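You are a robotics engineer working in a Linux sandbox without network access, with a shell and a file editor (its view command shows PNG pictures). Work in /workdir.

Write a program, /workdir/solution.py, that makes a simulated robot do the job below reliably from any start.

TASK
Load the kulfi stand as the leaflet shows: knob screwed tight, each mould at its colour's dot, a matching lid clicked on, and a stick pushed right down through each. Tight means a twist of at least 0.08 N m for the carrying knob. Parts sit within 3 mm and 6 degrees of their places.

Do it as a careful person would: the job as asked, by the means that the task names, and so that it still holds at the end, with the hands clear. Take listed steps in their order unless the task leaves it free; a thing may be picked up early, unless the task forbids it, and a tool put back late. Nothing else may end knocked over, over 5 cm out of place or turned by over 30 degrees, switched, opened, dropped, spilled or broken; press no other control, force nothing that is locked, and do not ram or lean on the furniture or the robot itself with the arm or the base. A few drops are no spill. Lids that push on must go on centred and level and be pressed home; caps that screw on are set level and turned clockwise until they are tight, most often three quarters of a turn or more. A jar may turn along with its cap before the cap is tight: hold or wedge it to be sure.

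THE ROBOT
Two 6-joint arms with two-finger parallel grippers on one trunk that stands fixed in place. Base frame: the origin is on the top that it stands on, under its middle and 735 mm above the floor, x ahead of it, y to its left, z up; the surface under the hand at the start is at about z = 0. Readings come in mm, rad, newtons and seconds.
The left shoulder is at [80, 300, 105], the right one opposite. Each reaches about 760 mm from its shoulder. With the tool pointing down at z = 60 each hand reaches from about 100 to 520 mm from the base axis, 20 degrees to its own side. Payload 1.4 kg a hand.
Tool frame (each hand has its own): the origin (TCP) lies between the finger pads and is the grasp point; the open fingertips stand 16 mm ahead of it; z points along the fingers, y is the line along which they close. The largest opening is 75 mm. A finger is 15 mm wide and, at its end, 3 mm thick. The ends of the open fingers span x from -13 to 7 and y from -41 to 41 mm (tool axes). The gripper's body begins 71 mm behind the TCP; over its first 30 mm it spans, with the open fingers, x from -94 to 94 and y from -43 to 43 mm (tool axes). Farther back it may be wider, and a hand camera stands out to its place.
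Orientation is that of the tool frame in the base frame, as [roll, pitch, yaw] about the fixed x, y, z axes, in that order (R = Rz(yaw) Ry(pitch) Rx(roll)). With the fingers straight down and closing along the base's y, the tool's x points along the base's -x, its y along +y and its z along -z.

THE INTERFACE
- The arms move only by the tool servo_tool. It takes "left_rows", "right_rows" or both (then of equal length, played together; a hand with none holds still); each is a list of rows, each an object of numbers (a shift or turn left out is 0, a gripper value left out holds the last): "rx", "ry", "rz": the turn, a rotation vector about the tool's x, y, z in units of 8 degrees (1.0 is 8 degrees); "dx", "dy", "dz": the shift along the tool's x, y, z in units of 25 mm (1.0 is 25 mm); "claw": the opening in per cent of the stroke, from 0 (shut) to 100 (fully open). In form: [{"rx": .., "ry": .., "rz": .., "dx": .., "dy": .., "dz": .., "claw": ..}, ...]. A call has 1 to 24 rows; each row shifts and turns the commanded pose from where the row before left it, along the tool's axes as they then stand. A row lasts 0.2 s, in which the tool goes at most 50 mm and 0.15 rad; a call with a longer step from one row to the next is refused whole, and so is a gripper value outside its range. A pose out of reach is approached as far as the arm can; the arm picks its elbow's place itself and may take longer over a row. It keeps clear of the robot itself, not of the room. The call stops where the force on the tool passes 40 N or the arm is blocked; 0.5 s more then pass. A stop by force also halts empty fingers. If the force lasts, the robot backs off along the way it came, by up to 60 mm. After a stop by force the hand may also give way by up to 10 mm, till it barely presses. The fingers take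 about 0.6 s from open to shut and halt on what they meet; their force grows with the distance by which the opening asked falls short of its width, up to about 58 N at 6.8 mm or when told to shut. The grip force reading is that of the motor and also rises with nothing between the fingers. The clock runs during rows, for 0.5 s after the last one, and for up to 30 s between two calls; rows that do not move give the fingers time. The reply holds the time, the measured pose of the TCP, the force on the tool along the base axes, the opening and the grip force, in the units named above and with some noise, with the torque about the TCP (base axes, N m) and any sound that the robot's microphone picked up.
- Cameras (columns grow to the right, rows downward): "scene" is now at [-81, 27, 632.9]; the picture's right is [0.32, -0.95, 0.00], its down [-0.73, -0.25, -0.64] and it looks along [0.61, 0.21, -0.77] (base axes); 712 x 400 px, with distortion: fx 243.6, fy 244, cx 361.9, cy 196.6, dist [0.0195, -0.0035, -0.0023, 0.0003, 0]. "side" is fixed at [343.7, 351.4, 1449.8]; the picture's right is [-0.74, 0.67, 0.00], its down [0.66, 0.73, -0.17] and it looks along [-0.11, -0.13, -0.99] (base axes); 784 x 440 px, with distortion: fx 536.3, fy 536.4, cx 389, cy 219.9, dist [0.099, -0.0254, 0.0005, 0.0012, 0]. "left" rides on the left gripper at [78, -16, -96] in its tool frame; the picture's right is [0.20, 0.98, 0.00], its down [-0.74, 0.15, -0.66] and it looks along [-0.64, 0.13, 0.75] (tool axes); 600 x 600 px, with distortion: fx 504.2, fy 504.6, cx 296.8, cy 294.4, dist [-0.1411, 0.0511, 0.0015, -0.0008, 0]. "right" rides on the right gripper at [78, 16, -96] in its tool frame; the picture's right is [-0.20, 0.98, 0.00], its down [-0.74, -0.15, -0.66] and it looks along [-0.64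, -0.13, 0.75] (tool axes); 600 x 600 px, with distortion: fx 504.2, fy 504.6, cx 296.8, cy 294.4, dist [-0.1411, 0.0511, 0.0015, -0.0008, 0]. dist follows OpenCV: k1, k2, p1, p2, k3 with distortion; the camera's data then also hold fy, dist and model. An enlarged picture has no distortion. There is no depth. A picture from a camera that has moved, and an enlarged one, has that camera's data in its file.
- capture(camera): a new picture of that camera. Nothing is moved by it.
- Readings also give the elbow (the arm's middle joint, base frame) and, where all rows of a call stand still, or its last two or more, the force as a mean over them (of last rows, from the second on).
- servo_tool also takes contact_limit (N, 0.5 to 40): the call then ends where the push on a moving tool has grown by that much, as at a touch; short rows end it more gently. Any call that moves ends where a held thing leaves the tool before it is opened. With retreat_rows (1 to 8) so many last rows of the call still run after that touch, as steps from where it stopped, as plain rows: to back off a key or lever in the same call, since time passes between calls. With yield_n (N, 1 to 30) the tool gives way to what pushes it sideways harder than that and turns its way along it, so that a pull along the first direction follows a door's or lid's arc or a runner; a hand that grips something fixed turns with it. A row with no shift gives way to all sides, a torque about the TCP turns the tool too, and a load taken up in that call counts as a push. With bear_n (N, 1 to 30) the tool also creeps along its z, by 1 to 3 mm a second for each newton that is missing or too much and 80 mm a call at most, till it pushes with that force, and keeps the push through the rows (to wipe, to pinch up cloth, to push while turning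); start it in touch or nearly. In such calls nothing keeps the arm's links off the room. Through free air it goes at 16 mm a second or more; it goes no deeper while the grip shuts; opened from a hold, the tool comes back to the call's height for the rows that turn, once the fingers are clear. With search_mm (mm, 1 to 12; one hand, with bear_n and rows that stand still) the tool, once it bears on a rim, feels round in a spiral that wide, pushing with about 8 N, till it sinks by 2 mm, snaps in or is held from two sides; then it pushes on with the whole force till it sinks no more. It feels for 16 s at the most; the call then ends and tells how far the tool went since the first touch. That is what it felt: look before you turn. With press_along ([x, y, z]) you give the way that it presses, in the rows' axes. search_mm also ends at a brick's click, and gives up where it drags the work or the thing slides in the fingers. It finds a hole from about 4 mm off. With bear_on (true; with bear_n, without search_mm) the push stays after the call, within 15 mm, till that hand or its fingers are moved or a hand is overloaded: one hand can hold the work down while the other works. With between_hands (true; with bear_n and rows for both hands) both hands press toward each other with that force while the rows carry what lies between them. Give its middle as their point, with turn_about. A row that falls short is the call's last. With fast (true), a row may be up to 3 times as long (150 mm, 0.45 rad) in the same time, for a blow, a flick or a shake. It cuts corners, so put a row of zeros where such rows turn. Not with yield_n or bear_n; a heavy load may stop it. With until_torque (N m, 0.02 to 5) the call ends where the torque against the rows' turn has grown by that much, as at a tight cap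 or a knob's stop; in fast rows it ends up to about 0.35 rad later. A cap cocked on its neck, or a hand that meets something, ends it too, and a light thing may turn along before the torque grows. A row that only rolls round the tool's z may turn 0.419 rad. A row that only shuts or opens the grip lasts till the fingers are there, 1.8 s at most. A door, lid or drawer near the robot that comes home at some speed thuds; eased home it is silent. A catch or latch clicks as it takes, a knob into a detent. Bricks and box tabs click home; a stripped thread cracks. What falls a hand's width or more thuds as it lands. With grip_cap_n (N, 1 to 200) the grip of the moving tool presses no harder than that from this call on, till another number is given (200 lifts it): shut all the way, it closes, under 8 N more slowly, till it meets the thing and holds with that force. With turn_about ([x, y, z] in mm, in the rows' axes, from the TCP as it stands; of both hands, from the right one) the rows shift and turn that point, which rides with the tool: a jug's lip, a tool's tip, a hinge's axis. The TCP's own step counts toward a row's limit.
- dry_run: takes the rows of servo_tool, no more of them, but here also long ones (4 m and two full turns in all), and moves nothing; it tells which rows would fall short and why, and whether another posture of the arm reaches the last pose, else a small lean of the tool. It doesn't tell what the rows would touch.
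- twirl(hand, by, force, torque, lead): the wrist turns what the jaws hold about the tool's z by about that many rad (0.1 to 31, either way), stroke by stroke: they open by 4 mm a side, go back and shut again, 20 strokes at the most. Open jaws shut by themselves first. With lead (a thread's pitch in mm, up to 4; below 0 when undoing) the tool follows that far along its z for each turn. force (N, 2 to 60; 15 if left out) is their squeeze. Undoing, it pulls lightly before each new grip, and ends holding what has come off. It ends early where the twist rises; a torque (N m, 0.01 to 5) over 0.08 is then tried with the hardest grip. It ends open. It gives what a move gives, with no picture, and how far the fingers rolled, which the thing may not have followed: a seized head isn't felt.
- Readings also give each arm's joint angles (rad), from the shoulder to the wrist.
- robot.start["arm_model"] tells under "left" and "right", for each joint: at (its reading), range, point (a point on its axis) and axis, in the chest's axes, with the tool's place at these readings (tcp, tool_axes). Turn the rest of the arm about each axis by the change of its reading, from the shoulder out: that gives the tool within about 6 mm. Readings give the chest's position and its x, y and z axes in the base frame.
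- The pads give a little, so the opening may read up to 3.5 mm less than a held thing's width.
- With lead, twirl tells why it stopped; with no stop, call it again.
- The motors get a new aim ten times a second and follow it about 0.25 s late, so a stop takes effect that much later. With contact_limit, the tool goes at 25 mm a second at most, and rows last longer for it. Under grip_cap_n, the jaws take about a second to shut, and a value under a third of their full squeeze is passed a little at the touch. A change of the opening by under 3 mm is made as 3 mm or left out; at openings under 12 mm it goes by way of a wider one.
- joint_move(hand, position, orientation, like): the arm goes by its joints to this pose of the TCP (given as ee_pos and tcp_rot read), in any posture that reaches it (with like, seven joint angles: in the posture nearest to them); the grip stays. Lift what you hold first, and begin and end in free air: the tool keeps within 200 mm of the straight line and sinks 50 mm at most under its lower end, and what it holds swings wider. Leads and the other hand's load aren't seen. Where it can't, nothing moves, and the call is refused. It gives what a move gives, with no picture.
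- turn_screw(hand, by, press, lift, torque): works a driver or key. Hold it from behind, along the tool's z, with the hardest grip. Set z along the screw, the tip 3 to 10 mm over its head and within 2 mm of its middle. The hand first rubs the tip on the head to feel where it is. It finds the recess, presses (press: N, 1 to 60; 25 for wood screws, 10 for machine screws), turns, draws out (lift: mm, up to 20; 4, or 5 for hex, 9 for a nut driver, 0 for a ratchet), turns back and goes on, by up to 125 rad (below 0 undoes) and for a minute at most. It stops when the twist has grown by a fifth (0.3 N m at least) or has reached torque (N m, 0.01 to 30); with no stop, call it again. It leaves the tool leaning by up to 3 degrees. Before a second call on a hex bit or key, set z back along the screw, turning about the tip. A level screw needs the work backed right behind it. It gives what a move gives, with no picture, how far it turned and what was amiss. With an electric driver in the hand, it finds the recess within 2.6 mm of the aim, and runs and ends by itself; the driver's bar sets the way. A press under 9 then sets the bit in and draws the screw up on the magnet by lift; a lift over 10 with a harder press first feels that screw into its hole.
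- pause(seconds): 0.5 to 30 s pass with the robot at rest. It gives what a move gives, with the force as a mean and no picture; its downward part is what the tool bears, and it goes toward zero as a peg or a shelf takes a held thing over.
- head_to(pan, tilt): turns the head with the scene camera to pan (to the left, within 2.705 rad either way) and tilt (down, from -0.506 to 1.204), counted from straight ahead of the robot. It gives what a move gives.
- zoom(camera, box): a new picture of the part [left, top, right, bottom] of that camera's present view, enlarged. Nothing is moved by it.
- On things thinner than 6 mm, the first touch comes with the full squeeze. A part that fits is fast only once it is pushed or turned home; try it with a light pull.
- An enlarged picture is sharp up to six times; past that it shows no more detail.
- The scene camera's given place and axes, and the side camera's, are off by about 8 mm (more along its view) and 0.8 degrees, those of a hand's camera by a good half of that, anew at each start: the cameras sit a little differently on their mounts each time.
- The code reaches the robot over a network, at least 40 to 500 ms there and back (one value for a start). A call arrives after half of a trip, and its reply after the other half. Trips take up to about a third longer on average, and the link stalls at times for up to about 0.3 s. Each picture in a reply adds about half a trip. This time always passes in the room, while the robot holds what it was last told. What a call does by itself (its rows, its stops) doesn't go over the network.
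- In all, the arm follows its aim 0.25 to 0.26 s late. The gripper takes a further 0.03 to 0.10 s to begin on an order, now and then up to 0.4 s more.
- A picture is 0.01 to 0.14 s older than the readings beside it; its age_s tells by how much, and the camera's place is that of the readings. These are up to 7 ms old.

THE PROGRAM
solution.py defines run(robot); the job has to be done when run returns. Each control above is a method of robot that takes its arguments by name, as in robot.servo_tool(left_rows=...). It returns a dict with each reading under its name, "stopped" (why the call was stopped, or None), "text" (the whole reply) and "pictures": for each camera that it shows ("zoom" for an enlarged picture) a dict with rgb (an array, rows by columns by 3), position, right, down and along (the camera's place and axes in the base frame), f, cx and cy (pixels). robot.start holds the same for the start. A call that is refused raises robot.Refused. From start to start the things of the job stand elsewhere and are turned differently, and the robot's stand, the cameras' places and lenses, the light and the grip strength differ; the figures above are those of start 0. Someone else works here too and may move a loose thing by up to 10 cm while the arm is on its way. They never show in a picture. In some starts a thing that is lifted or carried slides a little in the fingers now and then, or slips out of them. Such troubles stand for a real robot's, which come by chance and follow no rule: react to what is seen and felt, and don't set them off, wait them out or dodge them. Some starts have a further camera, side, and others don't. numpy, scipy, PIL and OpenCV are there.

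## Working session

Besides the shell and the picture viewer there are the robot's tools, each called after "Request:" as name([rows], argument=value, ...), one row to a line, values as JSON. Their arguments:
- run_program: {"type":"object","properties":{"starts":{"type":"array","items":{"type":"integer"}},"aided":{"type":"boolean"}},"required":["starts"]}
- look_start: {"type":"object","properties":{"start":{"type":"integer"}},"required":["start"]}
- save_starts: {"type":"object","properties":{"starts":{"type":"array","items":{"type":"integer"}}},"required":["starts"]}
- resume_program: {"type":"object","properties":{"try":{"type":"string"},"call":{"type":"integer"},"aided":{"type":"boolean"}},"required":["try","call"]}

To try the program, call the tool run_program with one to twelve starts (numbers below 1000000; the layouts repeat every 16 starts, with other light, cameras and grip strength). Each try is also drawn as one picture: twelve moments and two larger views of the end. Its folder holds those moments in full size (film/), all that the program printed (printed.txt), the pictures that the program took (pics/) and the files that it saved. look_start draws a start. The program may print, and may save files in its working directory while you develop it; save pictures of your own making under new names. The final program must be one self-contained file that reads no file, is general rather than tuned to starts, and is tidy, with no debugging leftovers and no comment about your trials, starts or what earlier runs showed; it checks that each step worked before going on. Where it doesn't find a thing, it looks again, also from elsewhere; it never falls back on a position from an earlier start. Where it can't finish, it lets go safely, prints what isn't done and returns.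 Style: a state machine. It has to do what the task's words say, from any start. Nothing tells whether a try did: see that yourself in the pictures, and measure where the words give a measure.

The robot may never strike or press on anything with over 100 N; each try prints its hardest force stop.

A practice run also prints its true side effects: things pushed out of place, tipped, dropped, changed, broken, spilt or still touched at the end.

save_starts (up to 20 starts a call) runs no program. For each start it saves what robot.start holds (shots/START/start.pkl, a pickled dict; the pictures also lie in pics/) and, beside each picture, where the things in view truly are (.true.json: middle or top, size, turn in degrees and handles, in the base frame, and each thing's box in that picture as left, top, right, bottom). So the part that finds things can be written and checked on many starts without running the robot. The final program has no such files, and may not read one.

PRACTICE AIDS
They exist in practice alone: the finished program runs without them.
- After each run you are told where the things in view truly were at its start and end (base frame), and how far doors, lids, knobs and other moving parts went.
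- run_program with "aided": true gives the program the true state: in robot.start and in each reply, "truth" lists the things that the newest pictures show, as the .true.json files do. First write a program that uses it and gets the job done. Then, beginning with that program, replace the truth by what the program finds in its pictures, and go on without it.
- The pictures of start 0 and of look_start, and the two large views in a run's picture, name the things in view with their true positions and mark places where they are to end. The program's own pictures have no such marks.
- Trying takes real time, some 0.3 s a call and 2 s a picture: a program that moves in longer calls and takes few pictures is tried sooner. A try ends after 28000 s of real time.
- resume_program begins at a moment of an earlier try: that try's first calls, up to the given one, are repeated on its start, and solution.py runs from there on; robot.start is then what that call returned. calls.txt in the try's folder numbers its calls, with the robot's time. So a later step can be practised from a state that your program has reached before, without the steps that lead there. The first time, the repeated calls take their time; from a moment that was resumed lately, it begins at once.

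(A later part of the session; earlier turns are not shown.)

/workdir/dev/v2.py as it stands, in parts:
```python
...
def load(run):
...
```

Request:
run_program(starts=[216,217,218,219,220,221,222,223])

```text
start 216: the program ran to its end; ended at 3484 s after 2555 calls; force stops 0; side effects: none; picture: runs/040_start216/film.png
truly, at the start (base frame, mm): pista kulfi mould middle [284.0, 495.0, 57.0], turned -90.0 degrees; bamboo stick middle [208.0, -285.0, 70.0], turned -90.0 degrees; mango kulfi mould middle [209.0, 414.0, 57.0], turned -90.0 degrees; bamboo stick middle [278.0, -285.0, 70.0], turned -90.0 degrees; rose kulfi mould middle [359.0, 496.0, 57.0], turned -90.0 degrees; bamboo stick middle [348.0, -285.0, 70.0], turned -90.0 degrees; pista kulfi mould middle [359.0, 416.0, 57.0], turned -90.0 degrees; bamboo stick middle [228.0, -335.0, 70.0], turned -90.0 degrees; mango kulfi mould middle [209.0, 494.0, 57.0], turned -90.0 degrees; bamboo stick middle [298.0, -335.0, 70.0], turned -90.0 degrees; rose kulfi mould middle [284.0, 415.0, 57.0], turned -90.0 degrees; bamboo stick middle [368.0, -335.0, 70.0], turned -90.0 degrees; carrying knob middle [373.0, -20.0, 29.0], turned -90.0 degrees; mould lid middle [293.0, 211.0, 21.0], turned 173.0 degrees; mould lid middle [364.0, 326.0, 21.0], turned -90.0 degrees; mould lid middle [163.0, 338.0, 19.0], turned -71.0 degrees
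truly, at the end (base frame, mm): pista kulfi mould middle [281.0, -222.0, 63.0], turned 144.0 degrees; bamboo stick middle [208.0, -286.0, 70.0], turned -90.0 degrees; mango kulfi mould middle [346.0, -207.0, 63.0], turned 29.0 degrees; bamboo stick middle [278.0, -286.0, 70.0], turned -90.0 degrees; rose kulfi mould middle [236.0, -172.0, 63.0], turned 128.0 degrees; bamboo stick middle [348.0, -287.0, 70.0], turned -90.0 degrees; pista kulfi mould middle [321.0, -97.0, 66.0], turned 145.0 degrees; bamboo stick middle [228.0, -336.0, 70.0], turned -90.0 degrees; mango kulfi mould middle [257.0, -109.0, 63.0], turned 40.0 degrees; bamboo stick middle [298.0, -336.0, 70.0], turned -90.0 degrees; rose kulfi mould middle [366.0, -147.0, 66.0], turned 100.0 degrees; bamboo stick middle [368.0, -337.0, 70.0], turned -90.0 degrees; carrying knob middle [301.0, -158.0, 147.0], turned -55.0 degrees; mould lid middle [158.0, 68.0, 9.0], turned -179.0 degrees; mould lid middle [346.0, -207.0, 107.0], turned 103.0 degrees; mould lid middle [236.0, -172.0, 107.0], turned -33.0 degrees
fetch: the green lid is not seen where it was
fetch: the green lid does not stay upright
fetch: the green lid does not stay upright
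fetch: the right arm has something in its way
fetch: the right arm has something in its way
fetch: the right arm has something in its way
fetch: the right arm has something in its way
fetch: the right arm has something in its way
fetch: the right arm has something in its way
fetch: the right arm has something in its way
fetch: the right arm has something in its way
fetch: the right arm has something in its way
fetch: the right arm cannot reach
fetch: the right arm has something in its way
fetch: the right arm has something in its way
fetch: the green lid does not stay upright
fetch: the right arm has something in its way
check: the stand is not as it was
fetch: the right arm cannot reach
fetch: the right arm has something in its way
fetch: the right arm cannot reach
fetch: the right arm has something in its way
fetch: the right arm has something in its way
fetch: the right arm has something in its way
Not done: 1 x lid, 6 x stick.

start 217: the program ran to its end; ended at 1651 s after 1046 calls; force stops 0; side effects: none; picture: runs/040_start217/film.png
truly, at the start (base frame, mm): pista kulfi mould middle [288.0, 455.0, 57.0], turned -90.0 degrees; bamboo stick middle [208.0, -335.0, 70.0], turned -90.0 degrees; mango kulfi mould middle [213.0, 375.0, 57.0], turned -90.0 degrees; bamboo stick middle [278.0, -335.0, 70.0], turned -90.0 degrees; rose kulfi mould middle [363.0, 455.0, 57.0], turned -90.0 degrees; bamboo stick middle [348.0, -335.0, 70.0], turned -90.0 degrees; pista kulfi mould middle [363.0, 375.0, 57.0], turned -90.0 degrees; bamboo stick middle [228.0, -385.0, 70.0], turned -90.0 degrees; mango kulfi mould middle [127.0, 433.0, 16.0], turned 115.0 degrees; bamboo stick middle [298.0, -385.0, 70.0], turned -90.0 degrees; rose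 kulfi mould middle [288.0, 375.0, 57.0], turned -90.0 degrees; bamboo stick middle [368.0, -385.0, 70.0], turned -90.0 degrees; carrying knob middle [373.0, -70.0, 29.0], turned -90.0 degrees; mould lid middle [288.0, 200.0, 21.0], turned -90.0 degrees; mould lid middle [363.0, 307.0, 21.0], turned 80.0 degrees; mould lid middle [209.0, 285.0, 21.0], turned -90.0 degrees
truly, at the end (base frame, mm): pista kulfi mould middle [282.0, -256.0, 63.0], turned 172.0 degrees; bamboo stick middle [339.0, -156.0, 101.0], turned -41.0 degrees; mango kulfi mould middle [225.0, -156.0, 63.0], turned 66.0 degrees; bamboo stick middle [282.0, -124.0, 101.0], turned 10.0 degrees; rose kulfi mould middle [225.0, -222.0, 63.0], turned 127.0 degrees; bamboo stick middle [225.0, -157.0, 101.0], turned -60.0 degrees; pista kulfi mould middle [283.0, -123.0, 63.0], turned -173.0 degrees; bamboo stick middle [338.0, -223.0, 101.0], turned -50.0 degrees; mango kulfi mould middle [339.0, -223.0, 63.0], turned -10.0 degrees; bamboo stick middle [281.0, -256.0, 101.0], turned -64.0 degrees; rose kulfi mould middle [340.0, -156.0, 63.0], turned 125.0 degrees; bamboo stick middle [225.0, -222.0, 101.0], turned -53.0 degrees; carrying knob middle [283.0, -189.0, 147.0], turned -105.0 degrees; mould lid middle [283.0, -123.0, 107.0], turned -84.0 degrees; mould lid middle [225.0, -156.0, 107.0], turned 36.0 degrees; mould lid middle [340.0, -156.0, 107.0], turned 179.0 degrees
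The kulfi stand is loaded.

start 218: the program ran to its end; ended at 1648 s after 1050 calls; force stops 0; side effects: none; picture: runs/040_start218/film.png
truly, at the start (base frame, mm): pista kulfi mould middle [288.0, 455.0, 57.0], turned -90.0 degrees; bamboo stick middle [208.0, -335.0, 70.0], turned -90.0 degrees; mango kulfi mould middle [213.0, 375.0, 57.0], turned -90.0 degrees; bamboo stick middle [278.0, -335.0, 70.0], turned -90.0 degrees; rose kulfi mould middle [363.0, 455.0, 57.0], turned -90.0 degrees; bamboo stick middle [348.0, -335.0, 70.0], turned -90.0 degrees; pista kulfi mould middle [363.0, 375.0, 57.0], turned -90.0 degrees; mango kulfi mould middle [127.0, 474.0, 16.0], turned -62.0 degrees; bamboo stick middle [298.0, -385.0, 70.0], turned -90.0 degrees; rose kulfi mould middle [288.0, 375.0, 57.0], turned -90.0 degrees; bamboo stick middle [368.0, -385.0, 70.0], turned -90.0 degrees; carrying knob middle [373.0, -70.0, 29.0], turned -90.0 degrees; mould lid middle [279.0, 184.0, 21.0], turned -70.0 degrees; mould lid middle [367.0, 285.0, 21.0], turned -90.0 degrees; mould lid middle [183.0, 311.0, 21.0], turned 175.0 degrees; mould lid middle [367.0, 200.0, 21.0], turned -90.0 degrees
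truly, at the end (base frame, mm): pista kulfi mould middle [277.0, -254.0, 63.0], turned 170.0 degrees; bamboo stick middle [339.0, -157.0, 101.0], turned -46.0 degrees; mango kulfi mould middle [225.0, -153.0, 63.0], turned 58.0 degrees; bamboo stick middle [337.0, -224.0, 101.0], turned -21.0 degrees; rose kulfi mould middle [223.0, -217.0, 63.0], turned 149.0 degrees; bamboo stick middle [276.0, -254.0, 101.0], turned -95.0 degrees; pista kulfi mould middle [285.0, -122.0, 63.0], turned 176.0 degrees; bamboo stick middle [284.0, -122.0, 101.0], turned 2.0 degrees; mango kulfi mould middle [337.0, -223.0, 63.0], turned -127.0 degrees; bamboo stick middle [225.0, -153.0, 101.0], turned -33.0 degrees; rose kulfi mould middle [340.0, -157.0, 63.0], turned 111.0 degrees; bamboo stick middle [223.0, -218.0, 101.0], turned -48.0 degrees; carrying knob middle [281.0, -188.0, 147.0], turned -108.0 degrees; mould lid middle [285.0, -122.0, 107.0], turned -134.0 degrees; mould lid middle [225.0, -153.0, 107.0], turned 111.0 degrees; mould lid middle [223.0, -217.0, 107.0], turned 2.0 degrees
The kulfi stand is loaded.

start 219: the program ran to its end; ended at 1785 s after 1087 calls; force stops 0; side effects: none; picture: runs/040_start219/film.png
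truly, at the start (base frame, mm): pista kulfi mould middle [261.0, 450.0, 57.0], turned -87.0 degrees; bamboo stick middle [208.0, -335.0, 70.0], turned -90.0 degrees; mango kulfi mould middle [190.0, 366.0, 57.0], turned -87.0 degrees; bamboo stick middle [278.0, -335.0, 70.0], turned -90.0 degrees; rose kulfi mould middle [335.0, 455.0, 57.0], turned -87.0 degrees; bamboo stick middle [348.0, -335.0, 70.0], turned -90.0 degrees; pista kulfi mould middle [340.0, 375.0, 57.0], turned -87.0 degrees; bamboo stick middle [228.0, -385.0, 70.0], turned -90.0 degrees; bamboo stick middle [298.0, -385.0, 70.0], turned -90.0 degrees; rose kulfi mould middle [265.0, 370.0, 57.0], turned -87.0 degrees; bamboo stick middle [368.0, -385.0, 70.0], turned -90.0 degrees; carrying knob middle [373.0, -70.0, 29.0], turned -90.0 degrees; mould lid middle [272.0, 157.0, 21.0], turned -72.0 degrees; mould lid middle [349.0, 285.0, 21.0], turned -87.0 degrees; mould lid middle [165.0, 298.0, 21.0], turned -102.0 degrees; mould lid middle [355.0, 200.0, 21.0], turned -87.0 degrees
truly, at the end (base frame, mm): pista kulfi mould middle [281.0, -255.0, 63.0], turned -177.0 degrees; bamboo stick middle [341.0, -158.0, 101.0], turned -44.0 degrees; mango kulfi mould middle [339.0, -223.0, 63.0], turned 39.0 degrees; bamboo stick middle [285.0, -124.0, 101.0], turned 21.0 degrees; rose kulfi mould middle [224.0, -219.0, 63.0], turned 129.0 degrees; bamboo stick middle [226.0, -155.0, 101.0], turned -55.0 degrees; pista kulfi mould middle [285.0, -123.0, 63.0], turned -171.0 degrees; bamboo stick middle [339.0, -223.0, 101.0], turned -44.0 degrees; mango kulfi mould middle [226.0, -154.0, 63.0], turned 60.0 degrees; bamboo stick middle [280.0, -255.0, 101.0], turned -58.0 degrees; rose kulfi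 mould middle [341.0, -158.0, 63.0], turned 121.0 degrees; bamboo stick middle [224.0, -219.0, 101.0], turned -42.0 degrees; carrying knob middle [283.0, -188.0, 147.0], turned -107.0 degrees; mould lid middle [285.0, -123.0, 107.0], turned -110.0 degrees; mould lid middle [226.0, -154.0, 107.0], turned 122.0 degrees; mould lid middle [224.0, -219.0, 107.0], turned -83.0 degrees
fetch: the pink lid is not seen where it was
The kulfi stand is loaded.

start 220: the program ran to its end; ended at 1593 s after 1041 calls; force stops 0; side effects: none; picture: runs/040_start220/film.png
truly, at the start (base frame, mm): pista kulfi mould middle [288.0, 455.0, 57.0], turned -90.0 degrees; bamboo stick middle [208.0, -335.0, 70.0], turned -90.0 degrees; mango kulfi mould middle [213.0, 375.0, 57.0], turned -90.0 degrees; bamboo stick middle [278.0, -335.0, 70.0], turned -90.0 degrees; rose kulfi mould middle [363.0, 455.0, 57.0], turned -90.0 degrees; bamboo stick middle [348.0, -335.0, 70.0], turned -90.0 degrees; pista kulfi mould middle [363.0, 375.0, 57.0], turned -90.0 degrees; bamboo stick middle [228.0, -385.0, 70.0], turned -90.0 degrees; mango kulfi mould middle [213.0, 455.0, 57.0], turned -90.0 degrees; bamboo stick middle [298.0, -385.0, 70.0], turned -90.0 degrees; rose kulfi mould middle [288.0, 375.0, 57.0], turned -90.0 degrees; carrying knob middle [373.0, -70.0, 29.0], turned -90.0 degrees; mould lid middle [288.0, 200.0, 21.0], turned -90.0 degrees; mould lid middle [359.0, 295.0, 21.0], turned -87.0 degrees; mould lid middle [209.0, 285.0, 21.0], turned -90.0 degrees; mould lid middle [367.0, 200.0, 21.0], turned -90.0 degrees
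truly, at the end (base frame, mm): pista kulfi mould middle [280.0, -257.0, 63.0], turned 171.0 degrees; bamboo stick middle [340.0, -158.0, 101.0], turned -47.0 degrees; mango kulfi mould middle [339.0, -224.0, 63.0], turned 28.0 degrees; bamboo stick middle [284.0, -125.0, 101.0], turned 16.0 degrees; rose kulfi mould middle [224.0, -222.0, 63.0], turned 120.0 degrees; bamboo stick middle [280.0, -257.0, 101.0], turned -48.0 degrees; pista kulfi mould middle [284.0, -124.0, 63.0], turned -173.0 degrees; bamboo stick middle [338.0, -224.0, 101.0], turned -9.0 degrees; mango kulfi mould middle [225.0, -156.0, 63.0], turned 51.0 degrees; bamboo stick middle [225.0, -157.0, 101.0], turned -27.0 degrees; rose kulfi mould middle [340.0, -158.0, 63.0], turned 104.0 degrees; bamboo stick middle [224.0, -222.0, 101.0], turned -46.0 degrees; carrying knob middle [283.0, -190.0, 147.0], turned -106.0 degrees; mould lid middle [284.0, -124.0, 107.0], turned -84.0 degrees; mould lid middle [225.0, -156.0, 107.0], turned 114.0 degrees; mould lid middle [340.0, -158.0, 107.0], turned 121.0 degrees
fetch: the pink lid is not seen where it was
The kulfi stand is loaded.

start 221: the program ran to its end; ended at 1515 s after 1107 calls; force stops 0; side effects: none; picture: runs/040_start221/film.png
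truly, at the start (base frame, mm): pista kulfi mould middle [274.0, 448.0, 57.0], turned -88.0 degrees; bamboo stick middle [208.0, -335.0, 70.0], turned -90.0 degrees; mango kulfi mould middle [202.0, 365.0, 57.0], turned -88.0 degrees; bamboo stick middle [278.0, -335.0, 70.0], turned -90.0 degrees; rose kulfi mould middle [349.0, 450.0, 57.0], turned -88.0 degrees; bamboo stick middle [348.0, -335.0, 70.0], turned -90.0 degrees; pista kulfi mould middle [352.0, 370.0, 57.0], turned -88.0 degrees; bamboo stick middle [228.0, -385.0, 70.0], turned -90.0 degrees; mango kulfi mould middle [199.0, 445.0, 57.0], turned -88.0 degrees; bamboo stick middle [298.0, -385.0, 70.0], turned -90.0 degrees; rose kulfi mould middle [277.0, 368.0, 57.0], turned -88.0 degrees; bamboo stick middle [368.0, -385.0, 70.0], turned -90.0 degrees; carrying knob middle [373.0, -70.0, 29.0], turned -90.0 degrees; mould lid middle [283.0, 193.0, 21.0], turned -88.0 degrees; mould lid middle [352.0, 267.0, 21.0], turned 141.0 degrees; mould lid middle [165.0, 290.0, 21.0], turned -3.0 degrees
truly, at the end (base frame, mm): pista kulfi mould middle [278.0, -253.0, 63.0], turned 150.0 degrees; bamboo stick middle [338.0, -157.0, 101.0], turned -46.0 degrees; mango kulfi mould middle [336.0, -223.0, 63.0], turned 15.0 degrees; bamboo stick middle [282.0, -121.0, 101.0], turned 13.0 degrees; rose kulfi mould middle [222.0, -218.0, 63.0], turned 136.0 degrees; bamboo stick middle [223.0, -153.0, 101.0], turned -60.0 degrees; pista kulfi mould middle [282.0, -121.0, 63.0], turned 180.0 degrees; bamboo stick middle [336.0, -223.0, 101.0], turned -55.0 degrees; mango kulfi mould middle [224.0, -153.0, 63.0], turned 63.0 degrees; bamboo stick middle [277.0, -254.0, 101.0], turned -59.0 degrees; rose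 kulfi mould middle [338.0, -157.0, 63.0], turned 111.0 degrees; bamboo stick middle [221.0, -219.0, 101.0], turned -44.0 degrees; carrying knob middle [280.0, -188.0, 147.0], turned -62.0 degrees; mould lid middle [282.0, -121.0, 107.0], turned -158.0 degrees; mould lid middle [224.0, -153.0, 107.0], turned -9.0 degrees; mould lid middle [222.0, -218.0, 107.0], turned 177.0 degrees
verify: the stick is not home
The kulfi stand is loaded.

start 222: the program ran to its end; ended at 1566 s after 1127 calls; force stops 0; side effects: none; picture: runs/040_start222/film.png
truly, at the start (base frame, mm): pista kulfi mould middle [288.0, 455.0, 57.0], turned -90.0 degrees; bamboo stick middle [208.0, -335.0, 70.0], turned -90.0 degrees; mango kulfi mould middle [213.0, 375.0, 57.0], turned -90.0 degrees; bamboo stick middle [278.0, -335.0, 70.0], turned -90.0 degrees; rose kulfi mould middle [363.0, 455.0, 57.0], turned -90.0 degrees; bamboo stick middle [348.0, -335.0, 70.0], turned -90.0 degrees; pista kulfi mould middle [363.0, 375.0, 57.0], turned -90.0 degrees; bamboo stick middle [228.0, -385.0, 70.0], turned -90.0 degrees; mango kulfi mould middle [213.0, 455.0, 57.0], turned -90.0 degrees; bamboo stick middle [298.0, -385.0, 70.0], turned -90.0 degrees; rose kulfi mould middle [288.0, 375.0, 57.0], turned -90.0 degrees; bamboo stick middle [368.0, -385.0, 70.0], turned -90.0 degrees; carrying knob middle [373.0, -70.0, 29.0], turned -90.0 degrees; mould lid middle [258.0, 157.0, 21.0], turned -95.0 degrees; mould lid middle [367.0, 285.0, 21.0], turned -90.0 degrees; mould lid middle [209.0, 285.0, 21.0], turned -90.0 degrees
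truly, at the end (base frame, mm): pista kulfi mould middle [278.0, -254.0, 63.0], turned 164.0 degrees; bamboo stick middle [340.0, -158.0, 101.0], turned -41.0 degrees; mango kulfi mould middle [338.0, -224.0, 63.0], turned 25.0 degrees; bamboo stick middle [337.0, -224.0, 101.0], turned 8.0 degrees; rose kulfi mould middle [224.0, -218.0, 63.0], turned -98.0 degrees; bamboo stick middle [277.0, -254.0, 101.0], turned -40.0 degrees; pista kulfi mould middle [286.0, -122.0, 63.0], turned 171.0 degrees; bamboo stick middle [285.0, -123.0, 101.0], turned 7.0 degrees; mango kulfi mould middle [227.0, -151.0, 63.0], turned 42.0 degrees; bamboo stick middle [226.0, -151.0, 101.0], turned -28.0 degrees; rose kulfi mould middle [341.0, -158.0, 63.0], turned 103.0 degrees; bamboo stick middle [223.0, -218.0, 101.0], turned -47.0 degrees; carrying knob middle [283.0, -188.0, 147.0], turned -100.0 degrees; mould lid middle [286.0, -122.0, 107.0], turned -149.0 degrees; mould lid middle [227.0, -151.0, 107.0], turned 102.0 degrees; mould lid middle [341.0, -158.0, 107.0], turned 37.0 degrees
insert: the pink mould slipped out of the fingers
fetch: the pink lid is not seen where it was
The kulfi stand is loaded.

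start 223: the program ran to its end; ended at 1425 s after 1060 calls; force stops 0; side effects: none; picture: runs/040_start223/film.png
truly, at the start (base frame, mm): pista kulfi mould middle [276.0, 455.0, 57.0], turned -88.0 degrees; bamboo stick middle [208.0, -335.0, 70.0], turned -90.0 degrees; mango kulfi mould middle [204.0, 372.0, 57.0], turned -88.0 degrees; bamboo stick middle [278.0, -335.0, 70.0], turned -90.0 degrees; rose kulfi mould middle [351.0, 458.0, 57.0], turned -88.0 degrees; bamboo stick middle [348.0, -335.0, 70.0], turned -90.0 degrees; pista kulfi mould middle [354.0, 378.0, 57.0], turned -88.0 degrees; bamboo stick middle [228.0, -385.0, 70.0], turned -90.0 degrees; mango kulfi mould middle [202.0, 452.0, 57.0], turned -88.0 degrees; bamboo stick middle [298.0, -385.0, 70.0], turned -90.0 degrees; rose kulfi mould middle [279.0, 375.0, 57.0], turned -88.0 degrees; carrying knob middle [373.0, -70.0, 29.0], turned -90.0 degrees; mould lid middle [286.0, 200.0, 21.0], turned -88.0 degrees; mould lid middle [361.0, 288.0, 21.0], turned -88.0 degrees; mould lid middle [204.0, 282.0, 21.0], turned -88.0 degrees; mould lid middle [364.0, 203.0, 21.0], turned -88.0 degrees
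truly, at the end (base frame, mm): pista kulfi mould middle [282.0, -255.0, 63.0], turned -177.0 degrees; bamboo stick middle [340.0, -158.0, 101.0], turned -39.0 degrees; mango kulfi mould middle [340.0, -223.0, 63.0], turned 49.0 degrees; bamboo stick middle [282.0, -124.0, 101.0], turned 30.0 degrees; rose kulfi mould middle [225.0, -223.0, 63.0], turned 132.0 degrees; bamboo stick middle [225.0, -157.0, 101.0], turned -69.0 degrees; pista kulfi mould middle [283.0, -123.0, 63.0], turned -169.0 degrees; bamboo stick middle [340.0, -223.0, 101.0], turned -54.0 degrees; mango kulfi mould middle [225.0, -156.0, 63.0], turned 70.0 degrees; bamboo stick middle [281.0, -255.0, 101.0], turned -63.0 degrees; rose kulfi mould middle [340.0, -158.0, 63.0], turned 130.0 degrees; bamboo stick middle [225.0, -223.0, 101.0], turned -51.0 degrees; carrying knob middle [283.0, -189.0, 147.0], turned -105.0 degrees; mould lid middle [283.0, -123.0, 107.0], turned -70.0 degrees; mould lid middle [225.0, -156.0, 107.0], turned 115.0 degrees; mould lid middle [340.0, -158.0, 107.0], turned 108.0 degrees
The kulfi stand is loaded.
```

```bash
cd /workdir; ls runs/040_start216 runs/040_start216/film; head -c 600 runs/040_start216/calls.txt; cat runs/040_start216/printed.txt | head -5; wc -l runs/040_start216/calls.txt; ls runs/040_start216/pics | wc -l
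```

```text
runs/040_start216:
calls.txt
film
film.png
pics
printed.txt
solution.py

runs/040_start216/film:
00_0s.png
01_76s.png
02_182s.png
03_302s.png
04_577s.png
05_884s.png
06_1212s.png
07_1654s.png
08_2257s.png
09_2633s.png
10_3076s.png
11_3484s.png
1 1.2 s servo_tool
2 2.6 s servo_tool
3 3.9 s servo_tool
4 5.3 s servo_tool
5 7.3 s servo_tool
6 9.6 s servo_tool
7 10.8 s head_to
8 10.9 s zoom
9 11.2 s zoom
10 11.8 s zoom
11 12.1 s zoom
12 12.3 s zoom
13 12.5 s zoom
14 12.7 s zoom
15 19.3 s servo_tool
16 19.4 s zoom
17 22.3 s servo_tool
18 22.5 s zoom
19 24.6 s servo_tool
20 24.7 s zoom
21 27.8 s servo_tool
22 27.9 s zoom
23 30.2 s servo_tool
24 30.3 s zoom
25 32.8 s servo_tool
26 32.9 s zoom
27 36.7 s servo_tool
28 41.9 s servo_tool
29 42.0 s zoom
30 44.1 s servo_tool
31 44.2 s zoom
32 47.1 s servo_tool
33 47.2 s zoom
34 51.6 s servo_tool
fetch: the green lid is not seen where it was
fetch: the green lid does not stay upright
fetch: the green lid does not stay upright
fetch: the right arm has something in its way
fetch: the right arm has something in its way
2555 runs/040_start216/calls.txt
1418
```

View /workdir/runs/040_start216/film.png

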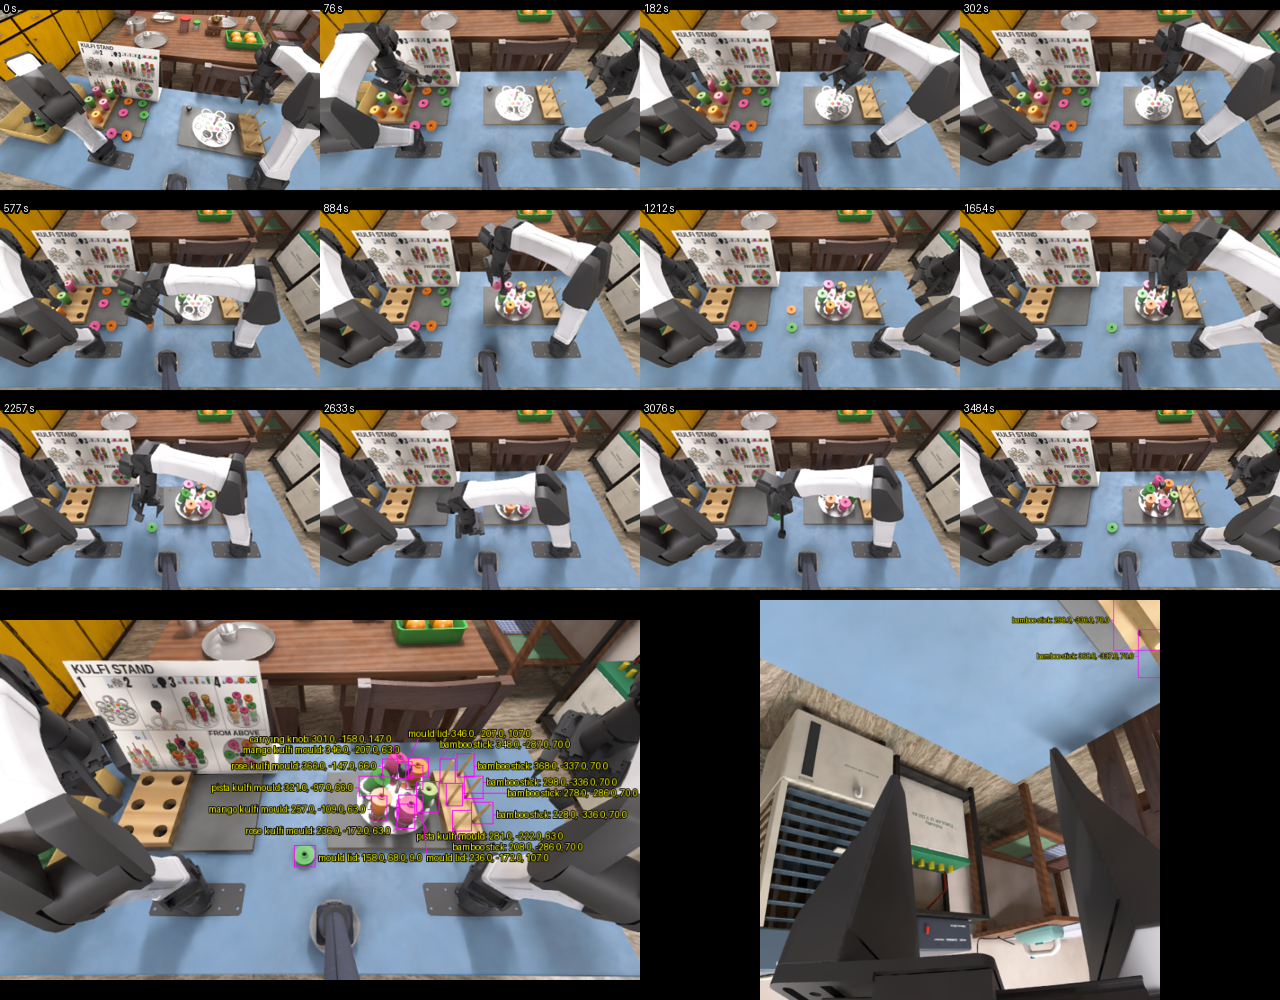

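```bash
cd /workdir; cat > dev/k5.py <<'EOF'
import json,glob,sys,numpy as np
d=glob.glob(f'/workdir/runs/{sys.argv[1]}*')[0]; a,b=int(sys.argv[2]),int(sys.argv[3])
t={int(l.split()[0]):float(l.split()[1]) for l in open(d+'/calls.txt')}
for f in sorted(glob.glob(d+'/pics/*.json'),key=lambda f:int(f.split('/')[-1].split('_')[0])):
    n=int(f.split('/')[-1].split('_')[0])
    if a<=n<=b:
        j=json.load(open(f)); j=j.get('camera',j) if isinstance(j.get('camera'),dict) else j
        p,al=np.array(j['position']),np.array(j['along']); 
        ray=al+np.array(j['right'])*(300-j['cx'])/j['f']+np.array(j['down'])*(300-j['cy'])/j['f']
        g=p-ray*(p[2]-10)/ray[2]
        print(n,t.get(n),p.round().astype(int),'->',g[:2].round().astype(int))
EOF
cat runs/040_start216/pics/600_zoom.json 2>/dev/null | head -c 600; ls runs/040_start216/pics | sed -n '600,606p'; python3 dev/k5.py 040_start216 540 900 | awk '{printf "%s | ", $0} NR%3==0{print ""}'
```

```text
1880_zoom.png
1883_zoom.json
1883_zoom.png
1887_zoom.json
1887_zoom.png
1892_zoom.json
1892_zoom.png
542 830.7 [264 444 159] -> [403 511] | 547 839.2 [267 446 207] -> [462 538] | 550 842.7 [113 176 162] -> [189  18] | 
555 848.8 [116 173 180] -> [197  12] | 559 854.3 [121 -34 188] -> [190 158] | 564 861.2 [114 -27 151] -> [164 114] | 
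571 873.0 [116 -27 196] -> [183 162] | 575 878.1 [ 130 -224  216] -> [ 323 -106] | 577 880.7 [ 129 -221  210] -> [384 -79] | 
579 885.5 [ 129 -222  210] -> [384 -78] | 581 885.9 [ 129 -222  210] -> [388 -76] | 583 888.2 [ 129 -222  210] -> [390 -73] | 
585 889.4 [ 130 -223  211] -> [390 -76] | 587 890.8 [ 131 -223  203] -> [377 -83] | 594 899.4 [ 131 -224  198] -> [407 -66] | 
598 911.3 [185 303 152] -> [298 325] | 602 918.0 [191 301 111] -> [297 324] | 607 922.8 [192 301 145] -> [336 332] | 
610 932.2 [117 165 117] -> [172  55] | 616 942.3 [115 166 134] -> [158  79] | 620 950.2 [119 -25 143] -> [151  72] | 
624 953.9 [113 -16 105] -> [152  83] | 628 960.3 [114 -18 134] -> [164 113] | 632 970.4 [253 -78 242] -> [ 500 -146] | 
633 970.6 [253 -78 242] -> [ 476 -142] | 635 973.3 [250 -79 210] -> [ 481 -161] | 637 976.8 [250 -78 210] -> [ 481 -160] | 
639 982.5 [250 -78 210] -> [ 481 -160] | 641 988.9 [251 -78 201] -> [ 472 -155] | 646 992.7 [245 -82 227] -> [ 494 -150] | 
649 995.3 [199 245 152] -> [307 207] | 653 1002.0 [-85   0 623] -> [184 -94] | 655 1003.7 [ 124 -119  275] -> [ 568 -187] | 
657 1005.9 [ 139 -215  271] -> [546  -3] | 659 1008.5 [ 208 -286  269] -> [435 152] | 662 1011.3 [-85   0 623] -> [ 176 -277] | 
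663 1012.5 [-85   0 623] -> [175 -70] | 664 1013.4 [-85   0 623] -> [174 135] | 665 1015.4 [-85   0 623] -> [173 347] | 
667 1016.5 [176 387 242] -> [406 126] | 669 1018.8 [121 276 247] -> [436 252] | 671 1021.1 [163 156 247] -> [402 380] | 
673 1022.7 [267 133  80] -> [285 392] | 677 1028.9 [268 135  40] -> [287 304] | 682 1033.0 [270 134  68] -> [304 452] | 
686 1037.3 [216 190  56] -> [112 -19] | 691 1043.2 [218 194  64] -> [146  35] | 696 1050.1 [109 -15 146] -> [150  70] | 
700 1052.8 [104  -8 106] -> [152  78] | 706 1059.6 [105  -9 136] -> [165 100] | 708 1062.0 [169 -29 128] -> [151  93] | 
713 1069.7 [169 -30 139] -> [150  66] | 715 1073.2 [120 -21 143] -> [151  69] | 720 1078.0 [121 -21 104] -> [155  71] | 
725 1084.3 [120 -20 120] -> [160  84] | 727 1086.7 [131 -23 123] -> [160  89] | 732 1092.4 [131 -24 140] -> [150  70] | 
734 1095.0 [169 -32 140] -> [150  66] | 739 1109.6 [166 -31 101] -> [149  69] | 744 1114.5 [167 -30 117] -> [148  79] | 
746 1123.1 [180 -28 124] -> [148  85] | 752 1127.9 [181 -26 136] -> [151  65] | 754 1129.8 [184   5 168] -> [152  62] | 
758 1134.5 [185   5 129] -> [152  61] | 763 1141.0 [188   6 145] -> [153  68] | 766 1144.6 [106  48 157] -> [170  78] | 
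771 1154.7 [106  50 170] -> [158  74] | 774 1158.8 [ 78 -41  73] -> [193 120] | 779 1164.4 [ 78 -36  32] -> [151  67] | 
782 1168.4 [ 78 -39  61] -> [228 176] | 784 1170.6 [ 93 -46  58] -> [213 184] | 790 1174.8 [ 94 -49  68] -> [158  79] | 
794 1181.9 [-85   0 623] -> [184 -94] | 796 1184.2 [ 126 -122  274] -> [ 580 -184] | 798 1189.6 [ 140 -215  270] -> [543  -8] | 
800 1190.0 [ 208 -286  268] -> [430 148] | 803 1193.4 [254 238 140] -> [383 243] | 807 1199.2 [262 231 103] -> [377 242] | 
814 1208.4 [262 232 134] -> [421 244] | 816 1215.8 [178 147 108] -> [281  58] | 822 1222.5 [178 146 123] -> [256  77] | 
827 1228.2 [200  -9 143] -> [255  75] | 832 1234.9 [194  -3 104] -> [255  81] | 836 1239.2 [194  -4 132] -> [273 107] | 
839 1240.6 [ 222 -154  238] -> [381  58] | 840 1241.7 [ 222 -153  238] -> [363  38] | 843 1243.6 [ 220 -153  210] -> [384  41] | 
845 1247.1 [ 220 -153  210] -> [384  42] | 847 1250.6 [ 221 -152  201] -> [379  36] | 852 1257.1 [ 217 -155  223] -> [388  68] | 
856 1261.5 [253 318 139] -> [386 327] | 860 1265.8 [260 314  99] -> [378 323] | 863 1270.2 [261 314 131] -> [420 325] | 
866 1273.7 [180 148 107] -> [281  56] | 871 1281.4 [178 148 122] -> [255  78] | 876 1289.1 [197  -8 141] -> [252  74] | 
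881 1294.3 [190  -3 104] -> [253  83] | 885 1299.4 [191  -3 132] -> [270 106] | 889 1304.2 [292 -92 243] -> [ 441 -300] | 
890 1306.4 [292 -92 243] -> [ 425 -285] | 893 1307.8 [290 -96 211] -> [ 421 -310] | 895 1309.0 [292 -95 212] -> [ 426 -308] | 
897 1310.8 [292 -94 212] -> [ 427 -307] | 899 1314.3 [291 -94 211] -> [ 423 -305] | 
```

```bash
cd /workdir; P=runs/040_start216/pics; python3 dev/mont.py 5 300 $(for n in 673 677 682 686 691 696 700 706 708 713 715 720 725 727 732 734 739 744 746 752; do echo $P/${n}_zoom.png; done); sed -n '/def fetch/,/def insert/p' src/z_job.py; sed -n '/def put_aside/,/def [a-z_]*(self)/p' src/z_job.py | head -80
```

```text
    def fetch(self):
        """Get the part into the right hand, held so that it can be fitted; else it is set down on the way."""
        part = self.part
        for _ in range(6):
            arm = next((arm for arm in self.arms if arm.load is part), None)
            if arm is None:
                arm = self.taker(part)
                self.hands.take(arm, part)
            if part.shape is STICK:
                fits = abs(arm.grip.tilt) <= STEEPEST
            else:
                fits = arm.grip.cost < AWKWARD and lean(-arm.hold.axis) < 38 * DEG
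            if fits and arm is self.right:
                return self.insert
            self.put_aside(arm)
        raise Trouble(f"the {part} does not stay upright")

    def insert(self):
    def put_aside(self, arm):
        self.park(arm.other)
        self.hands.set_down(arm, self.free_spot())

    def open_rings(self, shape):
        """The places that still lack a part of this shape, the farthest first."""
        rings = [POST] if shape is KNOB else sorted(
            range(6), key=lambda ring: -gap(self.room.stand.world(STAND.rings[ring]), self.right.chain.base))
        return [ring for ring in rings if not (part := self.room.in_ring(shape, ring)) or not part.done]

    def suits(self, part, ring):
        """Whether the part is in this place, or is free to go there."""
        inside = self.room.in_ring(part.shape, ring)
        if inside or part.ring is not None or part.lost:
            return inside is part
        return part.shape.colour != "any" or part.colour == STAND.COLOURS[ring]

    def urgency(self, part):
        """A sort key. First comes what is held, has not failed, is half fitted, is easy to reach, is in the way."""
        middle = part.pose.world(part.shape.middle)
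        cramped = any(gap(middle, arm.chain.base) < 125 for arm in self.arms)
        in_the_way = gap(middle, self.room.stand.origin) < 105 or lean(part.pose.axis) > 35 * DEG
        held = part in (self.left.load, self.right.load)
        return not held, part.setbacks // 2, part.ring is None, cramped, not in_the_way

    def taker(self, part):
        """An arm that can get at the part, with the other one out of its way."""
        near = gap(part.pose.origin, self.right.chain.base) < 430
        for arm in self.arms[::-1 if near else 1]:
            self.park(arm.other)
            if self.hands.plan_grip(arm, part, part.pose)[1]:
                return arm
        raise Trouble(f"neither hand can get at the {part}")

    def shortfall(self):
```

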